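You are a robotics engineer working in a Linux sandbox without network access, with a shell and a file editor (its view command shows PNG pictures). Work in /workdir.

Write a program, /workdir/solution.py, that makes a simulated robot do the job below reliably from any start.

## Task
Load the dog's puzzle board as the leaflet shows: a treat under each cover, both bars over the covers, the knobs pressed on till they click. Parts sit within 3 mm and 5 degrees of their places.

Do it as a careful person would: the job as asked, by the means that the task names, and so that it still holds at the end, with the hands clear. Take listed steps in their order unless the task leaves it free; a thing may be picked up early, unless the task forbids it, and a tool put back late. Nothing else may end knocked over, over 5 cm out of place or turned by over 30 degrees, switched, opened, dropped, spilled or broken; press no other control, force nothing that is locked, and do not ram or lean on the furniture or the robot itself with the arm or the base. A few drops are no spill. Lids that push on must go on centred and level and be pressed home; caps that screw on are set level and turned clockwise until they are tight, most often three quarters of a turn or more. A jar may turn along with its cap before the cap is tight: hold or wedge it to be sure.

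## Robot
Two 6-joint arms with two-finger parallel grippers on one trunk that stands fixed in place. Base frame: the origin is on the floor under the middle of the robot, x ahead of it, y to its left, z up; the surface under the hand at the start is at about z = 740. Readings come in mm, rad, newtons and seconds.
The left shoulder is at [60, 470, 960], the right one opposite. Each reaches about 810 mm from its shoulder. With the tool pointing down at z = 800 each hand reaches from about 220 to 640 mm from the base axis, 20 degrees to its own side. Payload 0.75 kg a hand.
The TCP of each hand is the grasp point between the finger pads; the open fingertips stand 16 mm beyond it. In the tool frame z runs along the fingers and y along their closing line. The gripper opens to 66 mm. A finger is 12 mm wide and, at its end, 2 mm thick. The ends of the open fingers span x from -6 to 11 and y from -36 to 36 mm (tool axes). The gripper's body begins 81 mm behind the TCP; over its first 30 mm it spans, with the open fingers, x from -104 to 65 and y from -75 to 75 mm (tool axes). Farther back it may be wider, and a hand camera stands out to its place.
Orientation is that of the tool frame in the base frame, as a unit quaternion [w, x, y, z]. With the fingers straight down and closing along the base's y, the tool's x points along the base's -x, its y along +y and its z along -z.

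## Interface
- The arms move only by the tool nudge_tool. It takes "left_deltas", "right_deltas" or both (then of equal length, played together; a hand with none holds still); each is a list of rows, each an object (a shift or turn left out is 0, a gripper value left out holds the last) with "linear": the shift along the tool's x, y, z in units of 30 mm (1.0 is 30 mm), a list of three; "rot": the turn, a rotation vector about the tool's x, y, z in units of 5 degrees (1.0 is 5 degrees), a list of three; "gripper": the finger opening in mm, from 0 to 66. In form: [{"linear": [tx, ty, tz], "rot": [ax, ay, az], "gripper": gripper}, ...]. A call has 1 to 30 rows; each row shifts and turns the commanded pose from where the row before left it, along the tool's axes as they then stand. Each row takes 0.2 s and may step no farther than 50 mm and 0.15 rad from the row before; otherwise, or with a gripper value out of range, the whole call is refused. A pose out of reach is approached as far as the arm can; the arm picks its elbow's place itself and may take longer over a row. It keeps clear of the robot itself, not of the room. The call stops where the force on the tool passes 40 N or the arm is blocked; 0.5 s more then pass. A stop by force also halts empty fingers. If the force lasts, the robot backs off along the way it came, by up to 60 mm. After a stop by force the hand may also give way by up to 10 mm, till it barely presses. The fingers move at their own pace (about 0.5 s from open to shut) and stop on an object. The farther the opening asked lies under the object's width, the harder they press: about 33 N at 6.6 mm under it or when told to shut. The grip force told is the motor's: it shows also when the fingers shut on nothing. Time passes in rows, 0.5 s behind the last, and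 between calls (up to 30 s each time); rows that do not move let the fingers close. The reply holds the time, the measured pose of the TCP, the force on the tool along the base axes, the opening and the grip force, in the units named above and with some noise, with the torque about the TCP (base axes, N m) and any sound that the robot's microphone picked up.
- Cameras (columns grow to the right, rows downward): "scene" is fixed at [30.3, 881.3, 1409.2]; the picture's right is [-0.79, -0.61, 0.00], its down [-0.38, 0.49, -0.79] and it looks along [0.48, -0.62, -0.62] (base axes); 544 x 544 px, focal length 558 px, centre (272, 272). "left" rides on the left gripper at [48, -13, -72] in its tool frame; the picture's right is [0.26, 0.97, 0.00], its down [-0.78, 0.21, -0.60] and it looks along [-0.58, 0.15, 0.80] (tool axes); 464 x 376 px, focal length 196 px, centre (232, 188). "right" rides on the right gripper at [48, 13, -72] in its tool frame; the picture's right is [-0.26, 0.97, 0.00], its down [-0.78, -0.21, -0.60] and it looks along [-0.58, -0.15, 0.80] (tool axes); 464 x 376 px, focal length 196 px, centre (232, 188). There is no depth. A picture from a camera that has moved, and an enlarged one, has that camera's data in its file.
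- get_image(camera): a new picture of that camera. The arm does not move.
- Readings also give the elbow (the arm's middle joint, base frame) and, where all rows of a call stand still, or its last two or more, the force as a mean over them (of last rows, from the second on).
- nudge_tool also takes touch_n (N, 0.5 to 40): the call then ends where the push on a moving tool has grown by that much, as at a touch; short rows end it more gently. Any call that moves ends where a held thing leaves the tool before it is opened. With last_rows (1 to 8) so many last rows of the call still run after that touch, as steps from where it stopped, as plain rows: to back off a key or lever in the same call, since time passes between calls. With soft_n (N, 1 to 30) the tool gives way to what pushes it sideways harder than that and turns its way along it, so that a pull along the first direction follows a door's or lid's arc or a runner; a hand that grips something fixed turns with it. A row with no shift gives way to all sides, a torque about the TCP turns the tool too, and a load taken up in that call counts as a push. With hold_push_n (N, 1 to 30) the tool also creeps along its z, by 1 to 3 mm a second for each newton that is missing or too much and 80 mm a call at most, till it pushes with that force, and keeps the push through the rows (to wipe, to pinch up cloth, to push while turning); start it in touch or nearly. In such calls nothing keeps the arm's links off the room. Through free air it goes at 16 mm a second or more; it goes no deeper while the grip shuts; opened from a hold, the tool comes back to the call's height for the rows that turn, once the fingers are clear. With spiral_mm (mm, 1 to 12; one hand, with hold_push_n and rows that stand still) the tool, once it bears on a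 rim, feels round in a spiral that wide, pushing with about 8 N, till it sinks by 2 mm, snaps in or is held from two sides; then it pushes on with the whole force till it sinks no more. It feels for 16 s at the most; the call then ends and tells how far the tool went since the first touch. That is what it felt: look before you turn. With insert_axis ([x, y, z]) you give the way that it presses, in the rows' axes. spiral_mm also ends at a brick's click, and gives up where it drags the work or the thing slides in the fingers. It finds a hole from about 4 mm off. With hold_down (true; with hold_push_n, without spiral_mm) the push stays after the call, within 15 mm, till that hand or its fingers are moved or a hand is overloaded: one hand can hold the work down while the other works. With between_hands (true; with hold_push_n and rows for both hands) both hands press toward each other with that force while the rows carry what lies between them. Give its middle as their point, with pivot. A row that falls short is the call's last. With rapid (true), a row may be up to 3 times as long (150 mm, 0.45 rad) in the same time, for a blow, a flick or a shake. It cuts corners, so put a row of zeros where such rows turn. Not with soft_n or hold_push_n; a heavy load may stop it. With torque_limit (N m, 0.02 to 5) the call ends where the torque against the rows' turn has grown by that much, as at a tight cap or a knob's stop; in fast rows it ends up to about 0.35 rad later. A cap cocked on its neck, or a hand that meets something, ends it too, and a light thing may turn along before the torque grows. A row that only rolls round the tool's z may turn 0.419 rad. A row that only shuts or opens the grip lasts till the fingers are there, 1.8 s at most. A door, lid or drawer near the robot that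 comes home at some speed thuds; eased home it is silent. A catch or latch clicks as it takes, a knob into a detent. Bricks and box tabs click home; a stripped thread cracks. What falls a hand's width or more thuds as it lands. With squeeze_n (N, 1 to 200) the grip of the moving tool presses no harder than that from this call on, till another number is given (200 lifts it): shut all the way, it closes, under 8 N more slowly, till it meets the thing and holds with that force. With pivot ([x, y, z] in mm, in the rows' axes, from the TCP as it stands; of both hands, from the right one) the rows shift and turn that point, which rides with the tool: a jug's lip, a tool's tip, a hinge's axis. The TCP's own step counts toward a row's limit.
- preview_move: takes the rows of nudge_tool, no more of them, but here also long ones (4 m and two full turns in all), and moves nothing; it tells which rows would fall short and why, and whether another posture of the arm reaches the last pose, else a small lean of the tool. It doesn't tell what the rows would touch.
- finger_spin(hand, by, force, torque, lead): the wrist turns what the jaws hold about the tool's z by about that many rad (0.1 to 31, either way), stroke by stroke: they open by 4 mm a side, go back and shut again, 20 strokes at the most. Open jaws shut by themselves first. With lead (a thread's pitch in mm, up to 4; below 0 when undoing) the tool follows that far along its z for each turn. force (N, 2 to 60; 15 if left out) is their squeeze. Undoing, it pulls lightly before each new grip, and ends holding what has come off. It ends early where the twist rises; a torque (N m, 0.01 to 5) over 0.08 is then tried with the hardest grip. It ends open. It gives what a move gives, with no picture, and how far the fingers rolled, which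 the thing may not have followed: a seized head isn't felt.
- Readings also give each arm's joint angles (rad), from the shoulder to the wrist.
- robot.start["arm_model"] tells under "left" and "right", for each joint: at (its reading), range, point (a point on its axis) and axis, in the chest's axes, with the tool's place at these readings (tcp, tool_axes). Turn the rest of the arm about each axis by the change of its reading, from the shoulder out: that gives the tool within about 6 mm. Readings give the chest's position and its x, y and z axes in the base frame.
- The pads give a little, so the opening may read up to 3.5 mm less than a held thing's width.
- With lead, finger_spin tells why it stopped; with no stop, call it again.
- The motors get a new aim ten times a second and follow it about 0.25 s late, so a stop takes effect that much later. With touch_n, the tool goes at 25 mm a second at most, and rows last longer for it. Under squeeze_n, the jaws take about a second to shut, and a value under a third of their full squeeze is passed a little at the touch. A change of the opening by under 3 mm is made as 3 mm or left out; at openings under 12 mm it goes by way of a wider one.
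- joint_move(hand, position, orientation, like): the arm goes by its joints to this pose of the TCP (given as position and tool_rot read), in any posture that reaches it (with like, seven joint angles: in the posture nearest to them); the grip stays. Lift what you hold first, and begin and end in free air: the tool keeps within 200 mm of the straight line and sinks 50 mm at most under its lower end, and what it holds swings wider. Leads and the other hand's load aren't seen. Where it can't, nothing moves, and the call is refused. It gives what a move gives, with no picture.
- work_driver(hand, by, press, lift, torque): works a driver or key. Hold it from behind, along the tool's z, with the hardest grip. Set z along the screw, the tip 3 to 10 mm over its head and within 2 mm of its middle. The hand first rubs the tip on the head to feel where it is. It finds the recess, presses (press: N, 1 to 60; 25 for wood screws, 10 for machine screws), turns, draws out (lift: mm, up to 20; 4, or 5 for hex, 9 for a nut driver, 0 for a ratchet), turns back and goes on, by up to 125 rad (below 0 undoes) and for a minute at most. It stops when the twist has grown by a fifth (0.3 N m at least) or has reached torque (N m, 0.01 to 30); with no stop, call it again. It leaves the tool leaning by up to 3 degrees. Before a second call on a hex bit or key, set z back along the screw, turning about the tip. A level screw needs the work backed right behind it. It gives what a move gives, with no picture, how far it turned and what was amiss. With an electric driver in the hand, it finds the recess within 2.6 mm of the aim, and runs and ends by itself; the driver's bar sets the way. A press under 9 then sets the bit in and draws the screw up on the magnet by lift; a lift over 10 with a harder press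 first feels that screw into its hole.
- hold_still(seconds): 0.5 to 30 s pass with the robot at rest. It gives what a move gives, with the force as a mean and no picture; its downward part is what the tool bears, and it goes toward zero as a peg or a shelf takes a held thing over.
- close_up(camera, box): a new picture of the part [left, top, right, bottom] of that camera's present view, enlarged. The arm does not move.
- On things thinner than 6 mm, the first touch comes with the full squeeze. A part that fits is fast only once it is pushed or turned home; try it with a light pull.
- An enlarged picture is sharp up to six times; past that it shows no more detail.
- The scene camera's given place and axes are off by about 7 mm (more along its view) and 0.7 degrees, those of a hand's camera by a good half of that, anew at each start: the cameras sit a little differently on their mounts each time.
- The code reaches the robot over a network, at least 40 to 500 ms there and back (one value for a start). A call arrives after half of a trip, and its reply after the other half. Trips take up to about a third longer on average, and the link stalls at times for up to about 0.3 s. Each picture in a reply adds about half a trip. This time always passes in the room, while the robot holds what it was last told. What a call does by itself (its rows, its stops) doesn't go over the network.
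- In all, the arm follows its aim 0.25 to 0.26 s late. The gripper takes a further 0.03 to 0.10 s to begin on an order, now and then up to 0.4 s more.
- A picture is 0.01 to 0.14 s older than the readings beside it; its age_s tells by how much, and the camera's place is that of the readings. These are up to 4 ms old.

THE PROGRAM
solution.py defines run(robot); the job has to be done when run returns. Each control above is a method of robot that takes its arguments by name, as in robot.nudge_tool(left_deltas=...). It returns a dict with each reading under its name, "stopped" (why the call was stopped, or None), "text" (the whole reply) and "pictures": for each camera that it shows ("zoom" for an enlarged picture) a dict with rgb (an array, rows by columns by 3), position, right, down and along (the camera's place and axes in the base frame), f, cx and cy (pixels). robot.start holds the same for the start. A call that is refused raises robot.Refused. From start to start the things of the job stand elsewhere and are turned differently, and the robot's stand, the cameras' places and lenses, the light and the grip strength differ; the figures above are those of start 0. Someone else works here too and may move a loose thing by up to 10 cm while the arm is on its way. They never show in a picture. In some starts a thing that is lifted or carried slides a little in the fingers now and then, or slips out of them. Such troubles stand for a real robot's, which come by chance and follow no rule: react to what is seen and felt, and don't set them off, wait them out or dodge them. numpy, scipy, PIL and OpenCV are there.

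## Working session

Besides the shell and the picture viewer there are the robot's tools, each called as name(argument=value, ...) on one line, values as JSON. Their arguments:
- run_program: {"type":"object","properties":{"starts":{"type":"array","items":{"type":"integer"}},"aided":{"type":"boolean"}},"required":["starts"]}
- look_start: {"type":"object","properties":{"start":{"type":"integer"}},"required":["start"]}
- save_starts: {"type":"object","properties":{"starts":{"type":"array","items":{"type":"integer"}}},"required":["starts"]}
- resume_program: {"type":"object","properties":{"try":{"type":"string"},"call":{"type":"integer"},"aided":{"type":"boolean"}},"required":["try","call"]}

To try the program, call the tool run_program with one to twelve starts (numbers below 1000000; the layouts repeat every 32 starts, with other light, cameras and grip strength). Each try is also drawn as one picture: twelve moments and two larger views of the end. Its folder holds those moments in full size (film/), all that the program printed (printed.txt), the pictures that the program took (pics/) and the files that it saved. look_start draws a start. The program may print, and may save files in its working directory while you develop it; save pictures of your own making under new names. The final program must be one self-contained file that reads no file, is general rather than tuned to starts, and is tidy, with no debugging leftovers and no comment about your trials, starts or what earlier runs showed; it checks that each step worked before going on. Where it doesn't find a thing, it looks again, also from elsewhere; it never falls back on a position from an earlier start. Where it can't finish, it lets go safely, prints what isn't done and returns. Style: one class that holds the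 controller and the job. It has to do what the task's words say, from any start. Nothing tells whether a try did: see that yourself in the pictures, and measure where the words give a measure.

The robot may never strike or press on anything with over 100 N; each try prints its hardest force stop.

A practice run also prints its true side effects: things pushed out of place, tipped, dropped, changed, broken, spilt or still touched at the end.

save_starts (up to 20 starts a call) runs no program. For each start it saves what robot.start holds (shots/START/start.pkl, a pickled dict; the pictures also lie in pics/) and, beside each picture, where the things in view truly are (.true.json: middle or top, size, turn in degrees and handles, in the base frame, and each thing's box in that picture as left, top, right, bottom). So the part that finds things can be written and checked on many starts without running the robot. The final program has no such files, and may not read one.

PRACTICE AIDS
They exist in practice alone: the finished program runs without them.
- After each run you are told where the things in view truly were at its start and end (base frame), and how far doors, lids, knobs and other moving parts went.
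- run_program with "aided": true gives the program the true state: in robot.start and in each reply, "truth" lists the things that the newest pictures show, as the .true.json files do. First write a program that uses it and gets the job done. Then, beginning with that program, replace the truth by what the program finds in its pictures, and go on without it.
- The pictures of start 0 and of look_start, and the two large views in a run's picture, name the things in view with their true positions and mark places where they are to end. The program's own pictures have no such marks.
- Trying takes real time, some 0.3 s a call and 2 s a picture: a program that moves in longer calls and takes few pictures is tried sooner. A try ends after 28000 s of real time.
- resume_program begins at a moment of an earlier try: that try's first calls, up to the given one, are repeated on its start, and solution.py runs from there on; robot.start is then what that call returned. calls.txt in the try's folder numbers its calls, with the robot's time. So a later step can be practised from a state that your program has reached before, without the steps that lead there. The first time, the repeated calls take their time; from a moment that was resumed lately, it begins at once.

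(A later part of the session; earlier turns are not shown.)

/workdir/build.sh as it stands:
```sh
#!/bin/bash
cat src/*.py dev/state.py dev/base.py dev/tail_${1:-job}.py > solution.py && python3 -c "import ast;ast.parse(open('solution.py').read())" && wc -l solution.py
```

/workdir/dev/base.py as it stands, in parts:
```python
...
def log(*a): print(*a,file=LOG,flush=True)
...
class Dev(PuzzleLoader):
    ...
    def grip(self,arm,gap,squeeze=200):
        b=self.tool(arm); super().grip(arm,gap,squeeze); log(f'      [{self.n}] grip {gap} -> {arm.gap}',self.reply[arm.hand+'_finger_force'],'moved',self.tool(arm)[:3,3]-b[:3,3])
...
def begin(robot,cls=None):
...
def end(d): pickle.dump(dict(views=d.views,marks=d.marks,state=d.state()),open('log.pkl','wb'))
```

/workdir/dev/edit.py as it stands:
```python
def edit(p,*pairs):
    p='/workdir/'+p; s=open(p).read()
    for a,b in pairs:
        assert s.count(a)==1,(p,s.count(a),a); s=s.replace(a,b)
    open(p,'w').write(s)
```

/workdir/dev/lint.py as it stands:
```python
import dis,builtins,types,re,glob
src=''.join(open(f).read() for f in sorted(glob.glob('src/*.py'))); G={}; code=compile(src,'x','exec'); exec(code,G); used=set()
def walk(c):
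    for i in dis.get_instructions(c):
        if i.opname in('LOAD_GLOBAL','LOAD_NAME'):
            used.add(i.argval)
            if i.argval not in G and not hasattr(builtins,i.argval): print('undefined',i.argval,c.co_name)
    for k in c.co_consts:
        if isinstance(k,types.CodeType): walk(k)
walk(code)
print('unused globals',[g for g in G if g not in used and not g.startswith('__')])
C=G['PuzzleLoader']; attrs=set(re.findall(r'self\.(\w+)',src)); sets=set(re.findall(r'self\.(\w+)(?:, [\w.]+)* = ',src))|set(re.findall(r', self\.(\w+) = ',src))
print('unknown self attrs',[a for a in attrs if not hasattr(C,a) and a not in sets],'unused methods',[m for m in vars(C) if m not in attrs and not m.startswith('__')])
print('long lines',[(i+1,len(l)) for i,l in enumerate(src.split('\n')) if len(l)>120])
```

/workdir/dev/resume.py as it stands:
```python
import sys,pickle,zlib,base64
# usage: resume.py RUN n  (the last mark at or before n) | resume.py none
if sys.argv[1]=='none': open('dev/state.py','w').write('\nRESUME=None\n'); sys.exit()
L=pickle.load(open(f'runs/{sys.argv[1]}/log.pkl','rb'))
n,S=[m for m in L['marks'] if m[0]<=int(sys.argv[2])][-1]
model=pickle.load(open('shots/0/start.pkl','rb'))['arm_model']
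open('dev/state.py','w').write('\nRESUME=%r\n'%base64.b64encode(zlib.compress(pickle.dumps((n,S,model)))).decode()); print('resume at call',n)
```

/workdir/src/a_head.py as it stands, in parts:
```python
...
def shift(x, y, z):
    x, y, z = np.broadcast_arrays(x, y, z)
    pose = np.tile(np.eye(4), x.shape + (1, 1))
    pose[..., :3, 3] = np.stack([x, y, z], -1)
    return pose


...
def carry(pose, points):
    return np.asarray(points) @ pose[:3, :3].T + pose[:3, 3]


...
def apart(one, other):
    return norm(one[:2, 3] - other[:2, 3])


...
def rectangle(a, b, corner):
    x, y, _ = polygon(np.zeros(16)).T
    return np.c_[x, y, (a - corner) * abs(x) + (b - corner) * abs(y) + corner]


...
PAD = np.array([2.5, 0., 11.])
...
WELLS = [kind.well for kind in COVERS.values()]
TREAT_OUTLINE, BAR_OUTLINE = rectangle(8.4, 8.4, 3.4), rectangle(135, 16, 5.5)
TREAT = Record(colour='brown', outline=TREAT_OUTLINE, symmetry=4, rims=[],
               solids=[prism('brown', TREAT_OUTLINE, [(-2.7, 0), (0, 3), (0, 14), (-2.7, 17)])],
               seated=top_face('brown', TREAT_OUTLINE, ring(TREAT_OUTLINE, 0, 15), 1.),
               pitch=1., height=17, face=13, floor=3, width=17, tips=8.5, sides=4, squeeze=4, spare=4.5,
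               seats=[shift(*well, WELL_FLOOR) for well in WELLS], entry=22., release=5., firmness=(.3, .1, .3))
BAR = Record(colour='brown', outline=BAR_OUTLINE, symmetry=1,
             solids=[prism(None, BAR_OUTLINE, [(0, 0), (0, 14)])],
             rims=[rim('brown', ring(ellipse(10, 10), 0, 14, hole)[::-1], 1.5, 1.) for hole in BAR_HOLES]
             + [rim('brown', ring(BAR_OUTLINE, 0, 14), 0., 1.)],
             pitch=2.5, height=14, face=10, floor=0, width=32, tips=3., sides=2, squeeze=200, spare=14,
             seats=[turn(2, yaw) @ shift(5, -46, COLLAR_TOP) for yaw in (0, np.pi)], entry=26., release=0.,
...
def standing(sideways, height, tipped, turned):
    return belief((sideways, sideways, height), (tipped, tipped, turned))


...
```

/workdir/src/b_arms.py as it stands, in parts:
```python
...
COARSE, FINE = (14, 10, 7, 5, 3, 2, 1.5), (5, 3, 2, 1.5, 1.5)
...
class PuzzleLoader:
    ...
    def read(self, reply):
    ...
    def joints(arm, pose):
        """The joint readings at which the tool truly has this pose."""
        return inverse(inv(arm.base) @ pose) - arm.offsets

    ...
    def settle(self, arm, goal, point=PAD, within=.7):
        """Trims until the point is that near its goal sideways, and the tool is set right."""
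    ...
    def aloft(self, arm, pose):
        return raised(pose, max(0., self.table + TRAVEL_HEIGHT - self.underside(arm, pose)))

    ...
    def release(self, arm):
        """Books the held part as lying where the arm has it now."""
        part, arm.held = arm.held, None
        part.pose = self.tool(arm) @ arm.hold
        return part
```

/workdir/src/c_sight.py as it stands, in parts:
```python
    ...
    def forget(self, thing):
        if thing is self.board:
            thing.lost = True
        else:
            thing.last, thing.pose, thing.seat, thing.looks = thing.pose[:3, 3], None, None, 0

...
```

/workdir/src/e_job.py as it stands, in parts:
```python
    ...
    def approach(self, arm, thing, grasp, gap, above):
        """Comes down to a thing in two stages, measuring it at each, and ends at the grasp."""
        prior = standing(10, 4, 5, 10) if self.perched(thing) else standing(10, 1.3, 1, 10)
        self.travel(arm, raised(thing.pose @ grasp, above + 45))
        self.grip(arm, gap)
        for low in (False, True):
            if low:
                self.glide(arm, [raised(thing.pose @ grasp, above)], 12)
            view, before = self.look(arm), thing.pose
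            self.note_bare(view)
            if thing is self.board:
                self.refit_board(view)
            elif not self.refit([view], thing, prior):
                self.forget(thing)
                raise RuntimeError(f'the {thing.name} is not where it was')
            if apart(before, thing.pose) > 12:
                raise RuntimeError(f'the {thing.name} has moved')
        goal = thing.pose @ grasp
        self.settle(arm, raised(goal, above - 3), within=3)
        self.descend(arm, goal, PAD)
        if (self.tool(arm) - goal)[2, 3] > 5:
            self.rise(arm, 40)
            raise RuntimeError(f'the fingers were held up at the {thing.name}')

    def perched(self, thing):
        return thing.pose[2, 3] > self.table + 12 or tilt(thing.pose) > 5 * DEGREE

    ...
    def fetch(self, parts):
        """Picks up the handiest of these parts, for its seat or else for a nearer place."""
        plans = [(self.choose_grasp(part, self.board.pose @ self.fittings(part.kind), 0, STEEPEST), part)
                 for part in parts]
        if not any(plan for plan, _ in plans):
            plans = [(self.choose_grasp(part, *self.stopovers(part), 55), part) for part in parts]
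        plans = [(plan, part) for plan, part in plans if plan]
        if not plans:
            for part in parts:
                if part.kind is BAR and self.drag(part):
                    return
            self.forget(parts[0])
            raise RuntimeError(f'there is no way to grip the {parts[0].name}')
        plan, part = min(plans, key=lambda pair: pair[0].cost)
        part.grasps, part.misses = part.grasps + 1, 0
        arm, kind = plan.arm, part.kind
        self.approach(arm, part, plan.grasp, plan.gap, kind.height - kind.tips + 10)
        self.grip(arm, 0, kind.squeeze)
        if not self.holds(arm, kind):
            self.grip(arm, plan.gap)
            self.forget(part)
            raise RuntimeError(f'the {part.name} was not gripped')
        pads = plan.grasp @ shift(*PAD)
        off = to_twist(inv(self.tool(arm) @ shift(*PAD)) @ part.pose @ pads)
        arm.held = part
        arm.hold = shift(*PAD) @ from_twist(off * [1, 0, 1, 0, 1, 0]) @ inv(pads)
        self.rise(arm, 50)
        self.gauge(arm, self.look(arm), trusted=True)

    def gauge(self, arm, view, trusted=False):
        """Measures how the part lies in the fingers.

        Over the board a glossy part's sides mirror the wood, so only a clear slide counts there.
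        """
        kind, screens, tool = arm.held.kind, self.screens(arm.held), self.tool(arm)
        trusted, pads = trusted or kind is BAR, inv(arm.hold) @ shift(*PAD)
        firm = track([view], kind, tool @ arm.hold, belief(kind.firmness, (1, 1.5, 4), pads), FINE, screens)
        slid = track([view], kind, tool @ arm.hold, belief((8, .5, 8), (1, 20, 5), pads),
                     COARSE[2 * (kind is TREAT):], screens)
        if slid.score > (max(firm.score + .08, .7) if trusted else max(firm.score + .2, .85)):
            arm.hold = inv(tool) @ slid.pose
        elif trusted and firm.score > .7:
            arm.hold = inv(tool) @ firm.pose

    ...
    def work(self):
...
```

```bash
cd /workdir && grep -B3 -A3 "left the tool" runs/*/log.txt | cut -c1-220 | grep -v trim; sed -n '/^\[65[0-9]\]/,$p' runs/022_start6/log.txt | cut -c1-200 | head -70
```

```text
runs/016_start5/log.txt-      [491] glide right miss [-1.6 -0.5  0.5] q [ 0.5  0.7  1.4 -0.2  0.7 -2.5] dq [ 0.7 -7.5 13.2 -2.8 -8.9  0.5] way [-1.0 -1.0 -1.0  1.0  1.0 -1.0]
runs/016_start5/log.txt-   [492] refit bar True score 0.80 share 0.70 n2 moved [ 0.2 -2.3 -0.7 -1.5 -0.0 -0.1] z 47.2
runs/016_start5/log.txt-[492] FIT bar right [-5.0 46.0 44.0] lean 20
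runs/016_start5/log.txt:   [494] TEXT stopped in row 13 (right hand): the held thing left the tool; the commanded pose is now the measured one | right joints allow a turn about the tool's z of: [1.396, -4.538] stopped in
runs/016_start5/log.txt:[496] SETBACK the right arm was stopped: stopped in row 13 (right hand): the held thing left the tool; the commanded pose is now the measured one
runs/016_start5/log.txt-[497] SETBACK the bar is not where it was
runs/016_start5/log.txt-      [498] glide right miss [-0.5 -2.9 -1.3] q [-0.2 -0.2  2.1 -0.0  1.2 -0.0] dq [-11.2   4.4   0.1   1.7  -1.2 -13.8] way [-1.0 -1.0  1.0 -1.0  1.0 -1.0]
runs/016_start5/log.txt-      [499] glide left miss [-1.7  0.3 -3.9] q [0.4 0.2 1.5 0.0 1.4 0.3] dq [ 4.2  0.1 13.2 -4.0 -9.7  7.7] way [ 1.0  1.0 -1.0  1.0  1.0  1.0]
--
runs/016_start7/log.txt-[610] SETBACK the board is not to be seen
runs/016_start7/log.txt-[611] SETBACK the knob is not where it was
runs/016_start7/log.txt-[611] APPROACH knob left at [619.3 316.4 740.4] -8 lean 5 gap 52 t 1029.4
runs/016_start7/log.txt:   [612] TEXT stopped in row 10 (left hand): the held thing left the tool; the commanded pose is now the measured one | left joints allow a turn about the tool's z of: [3.491, -2.618] stops so far
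runs/016_start7/log.txt:[614] SETBACK the left arm was stopped: stopped in row 10 (left hand): the held thing left the tool; the commanded pose is now the measured one
--
runs/020_start3/log.txt-   arrived [ 0.3  0.7  0.2  0.2 -0.3 -0.1]
runs/020_start3/log.txt-      [739] grip 0 -> 31.4 31.0 moved [ 0.4  0.5 -0.2]
runs/020_start3/log.txt:   [740] TEXT stopped in row 6 (right hand): the held thing left the tool; the commanded pose is now the measured one | stopped in row 6 (right hand): the held thing left the tool; the commanded p
runs/020_start3/log.txt:[742] SETBACK the right arm was stopped: stopped in row 6 (right hand): the held thing left the tool; the commanded pose is now the measured one
runs/020_start3/log.txt-[743] SETBACK the bar is not where it was
runs/020_start3/log.txt-[743] SETBACK the right arm cannot reach there
runs/020_start3/log.txt-[743] SETBACK the right arm cannot reach there
--
runs/021_start1/log.txt-      [592] glide right to [ 428.8 -163.2  810.4] miss [ 0.8 -1.6 -0.1] q [ 0.5  0.9  1.1  0.4  1.5 -2.5]
runs/021_start1/log.txt-   [593] gauge  bar 0.56 [-0.0 -0.1 -0.7  0.2  0.3 -0.3] 0.55 [ 1.3  0.3 -2.6 -0.2  0.5  0.2]
runs/021_start1/log.txt-[593] FIT bar right [-5.0 46.0 44.0] lean 29
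runs/021_start1/log.txt:   [594] TEXT stopped in row 20 (right hand): the held thing left the tool | 
runs/021_start1/log.txt-[595] SETBACK a part has slipped out of the right hand
runs/021_start1/log.txt-[595] SEARCH bar [418.6 -70.3 845.6] 0
runs/021_start1/log.txt-      [596] glide right to [ 418.1 -107.3  996.7] miss [ 0.4  3.0 -5.3] q [ 0.8  0.6  1.0  0.0  1.6 -1.2]
--
runs/022_start34/log.txt-      [429] glide left to [769.3 371.1 827.5] miss [-0.0 -1.3  0.1] q [-0.1  1.0  0.8  0.0  0.5 -0.0]
runs/022_start34/log.txt-   [430] gauge  triangle cover 0.97 [ 0.5  0.3  1.2 -0.1 -0.0 -0.1] 0.99 [ 0.5  0.3  1.7 -0.3 -0.2  0.0]
runs/022_start34/log.txt-[430] SETDOWN triangle cover
runs/022_start34/log.txt:   [431] TEXT stopped in row 30 (left hand): the held thing left the tool | 
runs/022_start34/log.txt-[432] SETBACK a part has slipped out of the left hand
runs/022_start34/log.txt-[432] SEARCH triangle cover [388.4 216.4 757.3] 0
runs/022_start34/log.txt-      [433] glide left to [394.0 222.8 922.9] miss [-0.9  1.4 -1.4] q [-0.6  0.3  1.6  0.0  1.3  1.0]
--
runs/022_start6/log.txt-      [289] glide left to [520.0 438.7 826.6] miss [-0.8  0.6 -1.6] q [-0.1  0.5  1.6  0.0  1.0  0.0]
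runs/022_start6/log.txt-   [290] gauge  round cover 0.97 [-0.1  0.4  0.1 -0.3 -0.3  0.6] 1.00 [ 0.7  0.3  0.7 -0.5 -3.0  0.7]
runs/022_start6/log.txt-[290] FIT round cover left [-106.0  -46.0   30.0] lean 1
runs/022_start6/log.txt:   [291] TEXT stopped in row 5 (left hand): the held thing left the tool | heard: thud
runs/022_start6/log.txt-[292] SETBACK a part has slipped out of the left hand
runs/022_start6/log.txt-[292] SEARCH round cover [515.2 393.2 838.2] 0
runs/022_start6/log.txt-      [293] glide left to [519.6 403.8 922.0] miss [-0.9 -2.2 -1.3] q [-0.1  0.5  1.3  0.0  1.4  1.3]
[651] SETBACK the knob did not go in
[651] FIT knob left [116.0 -46.0  58.0] lean 30
      [652] glide left to [435.8 -88.1 874.2] miss [-0.3  0.7 -2.5] q [-1.0  0.9  0.8  0.1  0.9 -0.1]
   [653] gauge  knob 0.25 [-0.7 -0.2 -0.3  0.0 -0.1  0.1] 0.74 [-0.3  0.2  0.2  0.1 29.5 -0.7]
   [653] refit board True score 0.96 share 0.32 n1 moved [-0.7  0.1 -0.1  0.1  0.0 -0.2] z -0.1
      [654] glide left to [435.3 -87.4 849.7] miss [-0.7 -1.2  2.1] q [-1.0  1.0  0.8  0.1  0.8 -0.1]
   [655] gauge  knob 0.38 [ 0.6  0.0  0.7  0.0  0.3 -0.3] 0.71 [-0.1  0.1 -0.5  0.0 29.1 -0.1]
   [655] refit board True score 0.94 share 0.19 n1 moved [ 0.3 -0.4 -0.4  0.0  0.0  0.1] z -0.5
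      [656] trim [-0.4 -1.6 -9.6 -0.5  0.0  0.3] -> [ 0.4 -0.6  1.4 -0.1 -0.6 -0.0] F [-0.0  1.0  1.0]
      [657] trim [ 0.4 -0.6 -7.3 -0.1 -0.6 -0.0] -> [-0.7  1.2 -6.1  0.5 -0.3 -0.0] F [-2.0  2.0  5.0]
      [658] trim [-0.7  1.2 -6.7  0.5 -0.3 -0.0] -> [-2.3  2.4 -3.4  1.0  0.1  0.0] F [ 4.0 -5.0  5.0]
      [659] trim [  0.0   0.0 -10.1   0.0   0.0  -0.0] -> [ 0.1 -0.8 -3.3 -0.3 -0.3 -0.2] F [-4.0  6.0  9.0]
   [660] TEXT  | the left tool went since the first touch: [-1.4, 1.1, -5.3] | heard: snap
   [661] PUSH 18 moved [-1.6  1.1 -5.3] clicked True
   letgo knob [ 0.9 -0.3 -2.0 -0.9 -0.0  3.5]
      [663] grip 44 -> 43.7 0.0 moved [0.1 0.6 0.1]
      [664] glide left to [436.0 -87.5 875.4] miss [ 0.8 -0.1 -3.0] q [-1.0  0.9  0.8  0.1  0.9 -0.2]
      [665] glide left to [341.0 541.7 960.0] miss [-0.4 -0.2 -0.8] q [ 0.2 -0.2  2.1  0.0  1.2  0.1]
      [666] glide right to [451.6 -87.4 881.2] miss [ -0.4  -7.3 -18.0] q [ 0.8  0.9  0.7 -0.0  1.6  0.8]
[667] SETBACK the right arm fell short
      [668] glide right to [451.6 -87.5 881.2] miss [-1.1 -4.0  1.3] q [ 0.8  0.9  0.8 -0.0  1.5  0.9]
      [669] grip 66 -> 65.5 0.1 moved [ 0.3  0.3 -0.0]
   [670] refit board True score 0.87 share 0.43 n2 moved [ 0.4  0.6 -0.4  0.1  0.0  0.2] z -0.4
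      [671] glide right to [443.6 -77.4 881.1] miss [-0.2 -4.0  7.0] q [ 0.8  0.9  0.8 -0.0  1.5 -0.7]
   [672] refit board True score 0.93 share 0.81 n1 moved [-0.0  0.2 -0.6  0.2 -0.0 -0.0] z -0.6
   [672] refit knob True score 1.00 share 2.73 n1 moved [-0.6  0.3  0.1 -0.3  1.9 -0.5] z 57.4
   RESULT knob [-0.6  0.3  0.1 -0.3  1.9 -0.5] 1.00
      [673] glide right to [ 341.0 -541.7  960.0] miss [-2.8 -0.7  0.4] q [-0.2 -0.2  2.1 -0.0  1.2  0.0]
```

```bash
cd /workdir && python3 - <<'E'
exec(open('dev/edit.py').read())
edit('src/a_head.py',
("rectangle(8.4, 8.4, 3.4), rectangle(135","rectangle(8.6, 8.6, 3), rectangle(135"),
("[(-2.7, 0), (0, 3), (0, 14), (-2.7, 17)]","[(-2.3, 0), (0, 3), (0, 14), (-2.3, 17)]"),
("floor=3, width=17, tips=8.5, sides=4, squeeze=4, spare=4.5,","floor=2, width=17, tips=9.5, sides=4, squeeze=4, spare=3.5,"),
("entry=22., release=5., firmness=(.3, .1, .3))","entry=22., release=6., firmness=(1, .4, 1))"))
edit('src/e_job.py',
("""        prior = standing(10, 4, 5, 10) if self.perched(thing) else standing(10, 1.3, 1, 10)
""","""        prior = (standing(10, 4, 5, 10) if self.perched(thing)
                 else standing(10, 2.5 if thing.kind is TREAT else 1.3, 1, 10))
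"""),
("""        self.grip(arm, 0, kind.squeeze)
""","""        self.settle(arm, part.pose @ plan.grasp, within=1.5 if kind is TREAT else 3)
        self.grip(arm, 0, kind.squeeze)
"""),
("""        Over the board a glossy part's sides mirror the wood, so only a clear slide counts there.
        \"\"\"
        kind, screens, tool = arm.held.kind, self.screens(arm.held), self.tool(arm)
        trusted, pads = trusted or kind is BAR, inv(arm.hold) @ shift(*PAD)
""","""        Over the board a glossy part's sides mirror the wood, so only a clear slide counts there.
        Too little of a treat shows to tell a slide.
        \"\"\"
        kind, screens, tool = arm.held.kind, self.screens(arm.held), self.tool(arm)
        pads = inv(arm.hold) @ shift(*PAD)
"""),
("""(1, 20, 5), pads),
                     COARSE[2 * (kind is TREAT):], screens)
        if slid.score > (max(firm.score + .08, .7) if trusted else max(firm.score + .2, .85)):
            arm.hold = inv(tool) @ slid.pose
        elif trusted and firm.score > .7:
""","""(1, 20, 5), pads), COARSE, screens)
        if kind is not TREAT and slid.score > max(.7, firm.score + (.2 if slid.score > .85 else .35)):
            arm.hold = inv(tool) @ slid.pose
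        elif (trusted or kind is BAR) and firm.score > .7:
"""))
E
cat > dev/tail_drop.py <<'E'
import os
class Dropper(Dev):
    """Lets each part fall once on its way, to test the recovery."""
    dropped=[]; luck=np.random.default_rng(SEED)
    def travel(self,arm,goal):
        p=arm.held
        if p and any(w in p.name for w in WHICH) and sum(p is o for o in self.dropped)<TIMES and apart(goal,self.board.pose)<170 and apart(goal,self.tool(arm))>90:
            self.dropped.append(p); now=self.tool(arm); a,b=self.aloft(arm,now),self.aloft(arm,goal)
            f=1-self.luck.uniform(0,min(1,(260 if p.kind is BAR else 170)/apart(a,b)))
            qa,qb=self.joints(arm,a),self.joints(arm,b); mid=self.tool(arm,qa+(qb-qa)*f); mid[2,3]=a[2,3]+(b[2,3]-a[2,3])*f
            super().travel(arm,mid)
            log(f'[{self.n}] DROP',p.name,(inv(self.board.pose)@self.tool(arm)@arm.hold)[:3,3])
            self.forget(self.release(arm)); self.grip(arm,50); self.fell=p; raise RuntimeError('dropped')
        super().travel(arm,goal)
    fell=None
    def look(self,arm):
        v=super().look(arm); p=self.fell
        if p and self.robot.truth:
            C=[t for t in self.robot.truth if p.name in t['name'] and 'tray' not in t['name']]
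            if C:
                c=min(C,key=lambda t:norm(np.subtract(t['centre'],p.last)[:2])); self.fell=None
                log('   LANDED',p.name,carry(inv(self.board.pose),c['centre']),'tilt',c['tilt'])
        return v
def run(robot):
    d=begin(robot,Dropper); t=time.process_time()
    try: d.work()
    except Exception as e: print('ERR',traceback.format_exc()[-900:]); log('ERR',e)
    print('cpu',round(time.process_time()-t),'t',d.reply['t'],'fitted',sum(p.seat is not None for p in d.parts))
    end(d)
E
python3 dev/resume.py none; python3 dev/lint.py; ./build.sh job
```

```text
unused globals ['PuzzleLoader']
unknown self attrs [] unused methods ['work']
long lines []
1559 solution.py
```

run_program(starts=[7,8,10,11,12,13,14,15], aided=true)

```text
start 7: the program ran to its end; ended at 1397 s after 697 calls; force stops 0; side effects: none; picture: runs/023_start7/film.png
truly, at the start (base frame, mm): puzzle board middle [465.0, -26.0, 775.0], turned 0.0 degrees; dog treat middle [607.0, -399.0, 752.0], turned -109.0 degrees; dog treat middle [586.0, -442.0, 752.0], turned -128.0 degrees; dog treat middle [650.0, -420.0, 752.0], turned -112.0 degrees; dog treat middle [629.0, -463.0, 752.0], turned -101.0 degrees; dog treat middle [693.0, -441.0, 752.0], turned -121.0 degrees; dog treat middle [672.0, -484.0, 752.0], turned -106.0 degrees; round cover middle [454.0, 149.0, 759.0], turned -130.0 degrees; square cover middle [553.0, 445.0, 759.0], turned 101.0 degrees; triangle cover middle [690.0, 241.0, 759.0], turned 176.0 degrees; hexagon cover middle [318.0, 206.0, 759.0], turned -17.0 degrees; oval cover middle [604.0, 190.0, 759.0], turned -98.0 degrees; pentagon cover middle [420.0, 416.0, 759.0], turned 161.0 degrees; lock bar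 middle [494.0, -192.0, 747.0], turned -179.0 degrees; lock bar middle [427.0, -309.0, 747.0], turned -176.0 degrees; lock knob middle [509.0, 304.0, 753.0], turned -66.0 degrees
truly, at the end (base frame, mm): puzzle board middle [370.0, 2.0, 775.0], turned -11.0 degrees; round cover middle [258.0, -23.0, 789.0], turned -160.0 degrees; square cover middle [332.0, -37.0, 789.0], turned 79.0 degrees; triangle cover middle [401.0, -54.0, 789.0], turned 108.0 degrees; hexagon cover middle [484.0, 27.0, 789.0], turned 49.0 degrees; oval cover middle [409.0, 41.0, 789.0], turned 171.0 degrees; pentagon cover middle [332.0, 53.0, 789.0], turned 133.0 degrees; lock bar middle [375.0, 49.0, 790.0], turned 170.0 degrees; lock bar middle [367.0, -46.0, 790.0], turned -11.0 degrees; lock knob middle [265.0, 69.0, 811.0], turned -118.0 degrees; lock knob middle [475.0, -66.0, 811.0], turned 136.0 degrees; treat tray middle [639.0, -441.0, 746.0], turned -116.0 degrees
Setback: the left arm cannot reach there.
Setback: the square cover did not go in.
Setback: the hexagon cover is not where it was.
Setback: the bar did not go in.
The puzzle board is loaded.
cpu 142 t 1397.3 fitted 16

start 8: the program ran to its end; ended at 1176 s after 631 calls; force stops 0; side effects: none; picture: runs/023_start8/film.png
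truly, at the start (base frame, mm): puzzle board middle [373.0, 99.0, 775.0], turned 90.0 degrees; dog treat middle [496.0, -217.0, 752.0], turned -82.0 degrees; dog treat middle [496.0, -265.0, 752.0], turned -101.0 degrees; dog treat middle [544.0, -216.0, 752.0], turned -85.0 degrees; dog treat middle [544.0, -264.0, 752.0], turned -74.0 degrees; dog treat middle [592.0, -216.0, 752.0], turned -94.0 degrees; dog treat middle [592.0, -264.0, 752.0], turned -79.0 degrees; round cover middle [370.0, 333.0, 759.0], turned 67.0 degrees; square cover middle [527.0, 560.0, 759.0], turned -78.0 degrees; triangle cover middle [565.0, 35.0, 759.0], turned 99.0 degrees; hexagon cover middle [495.0, 354.0, 759.0], turned -82.0 degrees; oval cover middle [641.0, 112.0, 759.0], turned -86.0 degrees; pentagon cover middle [622.0, 461.0, 759.0], turned -156.0 degrees; lock bar middle [536.0, -93.0, 747.0], turned 2.0 degrees; lock bar middle [555.0, -150.0, 747.0], turned -180.0 degrees; lock knob middle [726.0, 416.0, 753.0], turned -56.0 degrees
truly, at the end (base frame, mm): puzzle board middle [286.0, 8.0, 775.0], turned 90.0 degrees; round cover middle [332.0, -98.0, 789.0], turned 106.0 degrees; square cover middle [333.0, -22.0, 789.0], turned 180.0 degrees; triangle cover middle [336.0, 60.0, 789.0], turned -30.0 degrees; hexagon cover middle [242.0, 115.0, 789.0], turned -151.0 degrees; oval cover middle [241.0, 38.0, 789.0], turned 88.0 degrees; pentagon cover middle [240.0, -41.0, 789.0], turned 162.0 degrees; lock bar middle [334.0, 13.0, 790.0], turned 90.0 degrees; lock bar middle [240.0, 5.0, 790.0], turned -90.0 degrees; lock knob middle [240.0, -107.0, 811.0], turned -145.0 degrees; lock knob middle [333.0, 124.0, 811.0], turned 174.0 degrees; treat tray middle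 [544.0, -240.0, 746.0], turned -89.0 degrees
The puzzle board is loaded.
cpu 109 t 1176.2 fitted 16

start 10: the program ran to its end; ended at 1239 s after 599 calls; force stops 0; side effects: none; picture: runs/023_start10/film.png
truly, at the start (base frame, mm): puzzle board middle [464.0, 16.0, 775.0], turned -161.0 degrees; dog treat middle [503.0, -365.0, 752.0], turned -101.0 degrees; dog treat middle [488.0, -410.0, 752.0], turned -120.0 degrees; dog treat middle [549.0, -379.0, 752.0], turned -104.0 degrees; dog treat middle [534.0, -425.0, 752.0], turned -93.0 degrees; dog treat middle [594.0, -394.0, 752.0], turned -113.0 degrees; dog treat middle [579.0, -440.0, 752.0], turned -98.0 degrees; round cover middle [561.0, 410.0, 759.0], turned -150.0 degrees; square cover middle [601.0, 538.0, 759.0], turned 162.0 degrees; triangle cover middle [597.0, 276.0, 759.0], turned 145.0 degrees; hexagon cover middle [474.0, 220.0, 759.0], turned 18.0 degrees; oval cover middle [702.0, 499.0, 759.0], turned -25.0 degrees; pentagon cover middle [360.0, 374.0, 759.0], turned -127.0 degrees; lock bar middle [562.0, -183.0, 747.0], turned 6.0 degrees; lock bar middle [322.0, -319.0, 747.0], turned -86.0 degrees; lock knob middle [654.0, 409.0, 753.0], turned 19.0 degrees
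truly, at the end (base frame, mm): puzzle board middle [352.0, 22.0, 775.0], turned 178.0 degrees; round cover middle [460.0, 65.0, 789.0], turned 163.0 degrees; square cover middle [383.0, 67.0, 789.0], turned 88.0 degrees; oval cover middle [320.0, -22.0, 789.0], turned 0.0 degrees; pentagon cover middle [393.0, -27.0, 789.0], turned 106.0 degrees; lock bar middle [356.0, -25.0, 790.0], turned -2.0 degrees; lock bar middle [349.0, 70.0, 790.0], turned 178.0 degrees; lock knob middle [466.0, -29.0, 811.0], turned -49.0 degrees; treat tray middle [541.0, -402.0, 746.0], turned -108.0 degrees
The puzzle board is loaded.
cpu 113 t 1239.0 fitted 16

start 11: the program ran to its end; ended at 1193 s after 630 calls; force stops 0; side effects: none; picture: runs/023_start11/film.png
truly, at the start (base frame, mm): puzzle board middle [534.0, 5.0, 775.0], turned 171.0 degrees; dog treat middle [390.0, -353.0, 752.0], turned -83.0 degrees; dog treat middle [390.0, -401.0, 752.0], turned -102.0 degrees; dog treat middle [438.0, -353.0, 752.0], turned -86.0 degrees; dog treat middle [438.0, -401.0, 752.0], turned -75.0 degrees; dog treat middle [486.0, -353.0, 752.0], turned -95.0 degrees; dog treat middle [486.0, -401.0, 752.0], turned -80.0 degrees; round cover middle [582.0, 256.0, 759.0], turned -38.0 degrees; square cover middle [457.0, 469.0, 759.0], turned 119.0 degrees; triangle cover middle [708.0, 313.0, 759.0], turned -35.0 degrees; hexagon cover middle [276.0, 148.0, 759.0], turned 161.0 degrees; oval cover middle [397.0, 273.0, 759.0], turned 56.0 degrees; pentagon cover middle [750.0, 408.0, 759.0], turned 111.0 degrees; lock bar middle [569.0, -192.0, 747.0], turned -3.0 degrees; lock bar middle [543.0, -265.0, 747.0], turned -180.0 degrees; lock knob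 middle [504.0, 192.0, 753.0], turned -14.0 degrees
truly, at the end (base frame, mm): puzzle board middle [347.0, -5.0, 775.0], turned -175.0 degrees; round cover middle [449.0, 48.0, 789.0], turned -52.0 degrees; square cover middle [373.0, 42.0, 789.0], turned 95.0 degrees; pentagon cover middle [394.0, -49.0, 789.0], turned 112.0 degrees; lock bar middle [355.0, -52.0, 790.0], turned 4.0 degrees; lock bar middle [338.0, 38.0, 790.0], turned -176.0 degrees; lock knob middle [466.0, -42.0, 811.0], turned -67.0 degrees; treat tray middle [438.0, -377.0, 746.0], turned -90.0 degrees
Setback: the pentagon cover is not where it was.
The puzzle board is loaded.
cpu 116 t 1193.2 fitted 16

start 12: the program ran to its end; ended at 1315 s after 674 calls; force stops 0; side effects: none; picture: runs/023_start12/film.png
truly, at the start (base frame, mm): puzzle board middle [495.0, 70.0, 775.0], turned -100.0 degrees; dog treat middle [478.0, -299.0, 752.0], turned -112.0 degrees; dog treat middle [455.0, -341.0, 752.0], turned -131.0 degrees; dog treat middle [520.0, -322.0, 752.0], turned -115.0 degrees; dog treat middle [496.0, -364.0, 752.0], turned -104.0 degrees; dog treat middle [562.0, -346.0, 752.0], turned -124.0 degrees; dog treat middle [538.0, -388.0, 752.0], turned -109.0 degrees; round cover middle [795.0, 398.0, 759.0], turned 179.0 degrees; square cover middle [381.0, 508.0, 759.0], turned 62.0 degrees; triangle cover middle [449.0, 338.0, 759.0], turned 91.0 degrees; hexagon cover middle [534.0, 321.0, 759.0], turned -7.0 degrees; oval cover middle [579.0, 403.0, 759.0], turned -147.0 degrees; pentagon cover middle [494.0, 460.0, 759.0], turned -179.0 degrees; lock bar middle [565.0, -135.0, 747.0], turned 0.0 degrees; lock bar middle [522.0, -206.0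, 747.0], turned 175.0 degrees; lock knob middle [655.0, 228.0, 753.0], turned -68.0 degrees
truly, at the end (base frame, mm): puzzle board middle [299.0, 1.0, 775.0], turned -86.0 degrees; round cover middle [247.0, 104.0, 789.0], turned -108.0 degrees; square cover middle [251.0, 28.0, 789.0], turned 4.0 degrees; triangle cover middle [252.0, -44.0, 789.0], turned 34.0 degrees; hexagon cover middle [351.0, -103.0, 789.0], turned -86.0 degrees; oval cover middle [346.0, -27.0, 789.0], turned 95.0 degrees; pentagon cover middle [339.0, 47.0, 789.0], turned 130.0 degrees; lock bar middle [343.0, 7.0, 790.0], turned 93.0 degrees; lock bar middle [255.0, -6.0, 790.0], turned -87.0 degrees; lock knob middle [260.0, -118.0, 811.0], turned -116.0 degrees; lock knob middle [337.0, 119.0, 811.0], turned 121.0 degrees; treat tray middle [508.0, -343.0, 746.0], turned -119.0 degrees
Setback: the treat is not where it was.
Setback: the round cover is not where it was.
The puzzle board is loaded.
cpu 230 t 1314.8 fitted 16

start 13: the program ran to its end; ended at 1031 s after 595 calls; force stops 0; side effects: none; picture: runs/023_start13/film.png
truly, at the start (base frame, mm): puzzle board middle [489.0, 40.0, 775.0], turned -164.0 degrees; dog treat middle [398.0, -347.0, 752.0], turned -112.0 degrees; dog treat middle [375.0, -389.0, 752.0], turned -131.0 degrees; dog treat middle [440.0, -371.0, 752.0], turned -115.0 degrees; dog treat middle [417.0, -413.0, 752.0], turned -104.0 degrees; dog treat middle [482.0, -394.0, 752.0], turned -124.0 degrees; dog treat middle [459.0, -436.0, 752.0], turned -109.0 degrees; round cover middle [777.0, 332.0, 759.0], turned 47.0 degrees; square cover middle [712.0, 495.0, 759.0], turned 10.0 degrees; triangle cover middle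 [484.0, 364.0, 759.0], turned -19.0 degrees; hexagon cover middle [427.0, 253.0, 759.0], turned 35.0 degrees; oval cover middle [624.0, 342.0, 759.0], turned -63.0 degrees; pentagon cover middle [521.0, 510.0, 759.0], turned 1.0 degrees; lock bar middle [553.0, -185.0, 747.0], turned -8.0 degrees; lock bar middle [509.0, -252.0, 747.0], turned 179.0 degrees; lock knob middle [648.0, 243.0, 753.0], turned -113.0 degrees
truly, at the end (base frame, mm): puzzle board middle [352.0, 9.0, 775.0], turned -179.0 degrees; round cover middle [457.0, 58.0, 789.0], turned 159.0 degrees; square cover middle [381.0, 57.0, 789.0], turned 1.0 degrees; triangle cover middle [309.0, 58.0, 789.0], turned -59.0 degrees; hexagon cover middle [247.0, -38.0, 789.0], turned 1.0 degrees; oval cover middle [323.0, -37.0, 789.0], turned -178.0 degrees; pentagon cover middle [401.0, -37.0, 789.0], turned -107.0 degrees; lock bar middle [358.0, -35.0, 790.0], turned 1.0 degrees; lock bar middle [346.0, 55.0, 790.0], turned -179.0 degrees; lock knob middle [468.0, -35.0, 811.0], turned -149.0 degrees; lock knob middle [235.0, 53.0, 811.0], turned -107.0 degrees; treat tray middle [428.0, -392.0, 746.0], turned -119.0 degrees
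The puzzle board is loaded.
cpu 127 t 1030.6 fitted 16

start 14: the program ran to its end; ended at 1254 s after 648 calls; force stops 0; side effects: none; picture: runs/023_start14/film.png
truly, at the start (base frame, mm): puzzle board middle [489.0, 38.0, 775.0], turned 10.0 degrees; dog treat middle [497.0, -241.0, 752.0], turned -83.0 degrees; dog treat middle [497.0, -289.0, 752.0], turned -102.0 degrees; dog treat middle [545.0, -241.0, 752.0], turned -86.0 degrees; dog treat middle [545.0, -289.0, 752.0], turned -75.0 degrees; dog treat middle [593.0, -241.0, 752.0], turned -95.0 degrees; dog treat middle [593.0, -289.0, 752.0], turned -80.0 degrees; round cover middle [476.0, 449.0, 759.0], turned -12.0 degrees; square cover middle [759.0, 468.0, 759.0], turned 129.0 degrees; triangle cover middle [301.0, 325.0, 759.0], turned 24.0 degrees; hexagon cover middle [573.0, 384.0, 759.0], turned 75.0 degrees; oval cover middle [662.0, 350.0, 759.0], turned -22.0 degrees; pentagon cover middle [415.0, 564.0, 759.0], turned 55.0 degrees; lock bar middle [625.0, -155.0, 747.0], turned 5.0 degrees; lock bar middle [512.0, -407.0, 747.0], turned 2.0 degrees; lock knob middle [553.0, 486.0, 753.0], turned 30.0 degrees
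truly, at the end (base frame, mm): puzzle board middle [370.0, 1.0, 775.0], turned -4.0 degrees; round cover middle [262.0, -37.0, 789.0], turned -44.0 degrees; square cover middle [337.0, -43.0, 789.0], turned 85.0 degrees; triangle cover middle [408.0, -51.0, 789.0], turned 116.0 degrees; hexagon cover middle [480.0, 40.0, 789.0], turned 55.0 degrees; oval cover middle [404.0, 45.0, 789.0], turned -5.0 degrees; pentagon cover middle [328.0, 52.0, 789.0], turned -5.0 degrees; lock bar middle [369.0, 48.0, 790.0], turned 176.0 degrees; lock bar middle [373.0, -44.0, 790.0], turned -5.0 degrees; lock knob middle [483.0, -53.0, 811.0], turned 33.0 degrees; lock knob middle [258.0, 55.0, 811.0], turned 112.0 degrees; treat tray middle [545.0, -265.0, 746.0], turned -90.0 degrees
Setback: the knob does not sit right.
The puzzle board is loaded.
cpu 127 t 1254.3 fitted 16

start 15: the program ran to its end; ended at 1110 s after 596 calls; force stops 0; side effects: none; picture: runs/023_start15/film.png
truly, at the start (base frame, mm): puzzle board middle [461.0, -1.0, 775.0], turned -170.0 degrees; dog treat middle [525.0, -415.0, 752.0], turned -78.0 degrees; dog treat middle [529.0, -463.0, 752.0], turned -97.0 degrees; dog treat middle [573.0, -410.0, 752.0], turned -81.0 degrees; dog treat middle [577.0, -458.0, 752.0], turned -70.0 degrees; dog treat middle [620.0, -406.0, 752.0], turned -90.0 degrees; dog treat middle [625.0, -453.0, 752.0], turned -75.0 degrees; round cover middle [372.0, 166.0, 759.0], turned 97.0 degrees; square cover middle [549.0, 437.0, 759.0], turned 112.0 degrees; triangle cover middle [493.0, 223.0, 759.0], turned -179.0 degrees; hexagon cover middle [766.0, 311.0, 759.0], turned -81.0 degrees; oval cover middle [588.0, 352.0, 759.0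], turned -77.0 degrees; pentagon cover middle [486.0, 359.0, 759.0], turned -3.0 degrees; lock bar middle [377.0, -219.0, 747.0], turned 12.0 degrees; lock bar middle [576.0, -310.0, 747.0], turned 177.0 degrees; lock knob middle [661.0, 292.0, 753.0], turned 141.0 degrees
truly, at the end (base frame, mm): puzzle board middle [361.0, 7.0, 775.0], turned 174.0 degrees; round cover middle [471.0, 42.0, 789.0], turned 137.0 degrees; square cover middle [396.0, 49.0, 789.0], turned 84.0 degrees; triangle cover middle [320.0, 51.0, 789.0], turned 175.0 degrees; hexagon cover middle [251.0, -29.0, 789.0], turned 54.0 degrees; oval cover middle [326.0, -36.0, 789.0], turned 173.0 degrees; pentagon cover middle [401.0, -41.0, 789.0], turned 31.0 degrees; lock bar middle [361.0, -41.0, 790.0], turned -5.0 degrees; lock bar middle [361.0, 54.0, 790.0], turned 175.0 degrees; lock knob middle [472.0, -50.0, 811.0], turned 131.0 degrees; lock knob middle [250.0, 64.0, 811.0], turned 20.0 degrees; treat tray middle [575.0, -434.0, 746.0], turned -85.0 degrees
The puzzle board is loaded.
cpu 129 t 1110.1 fitted 16
```

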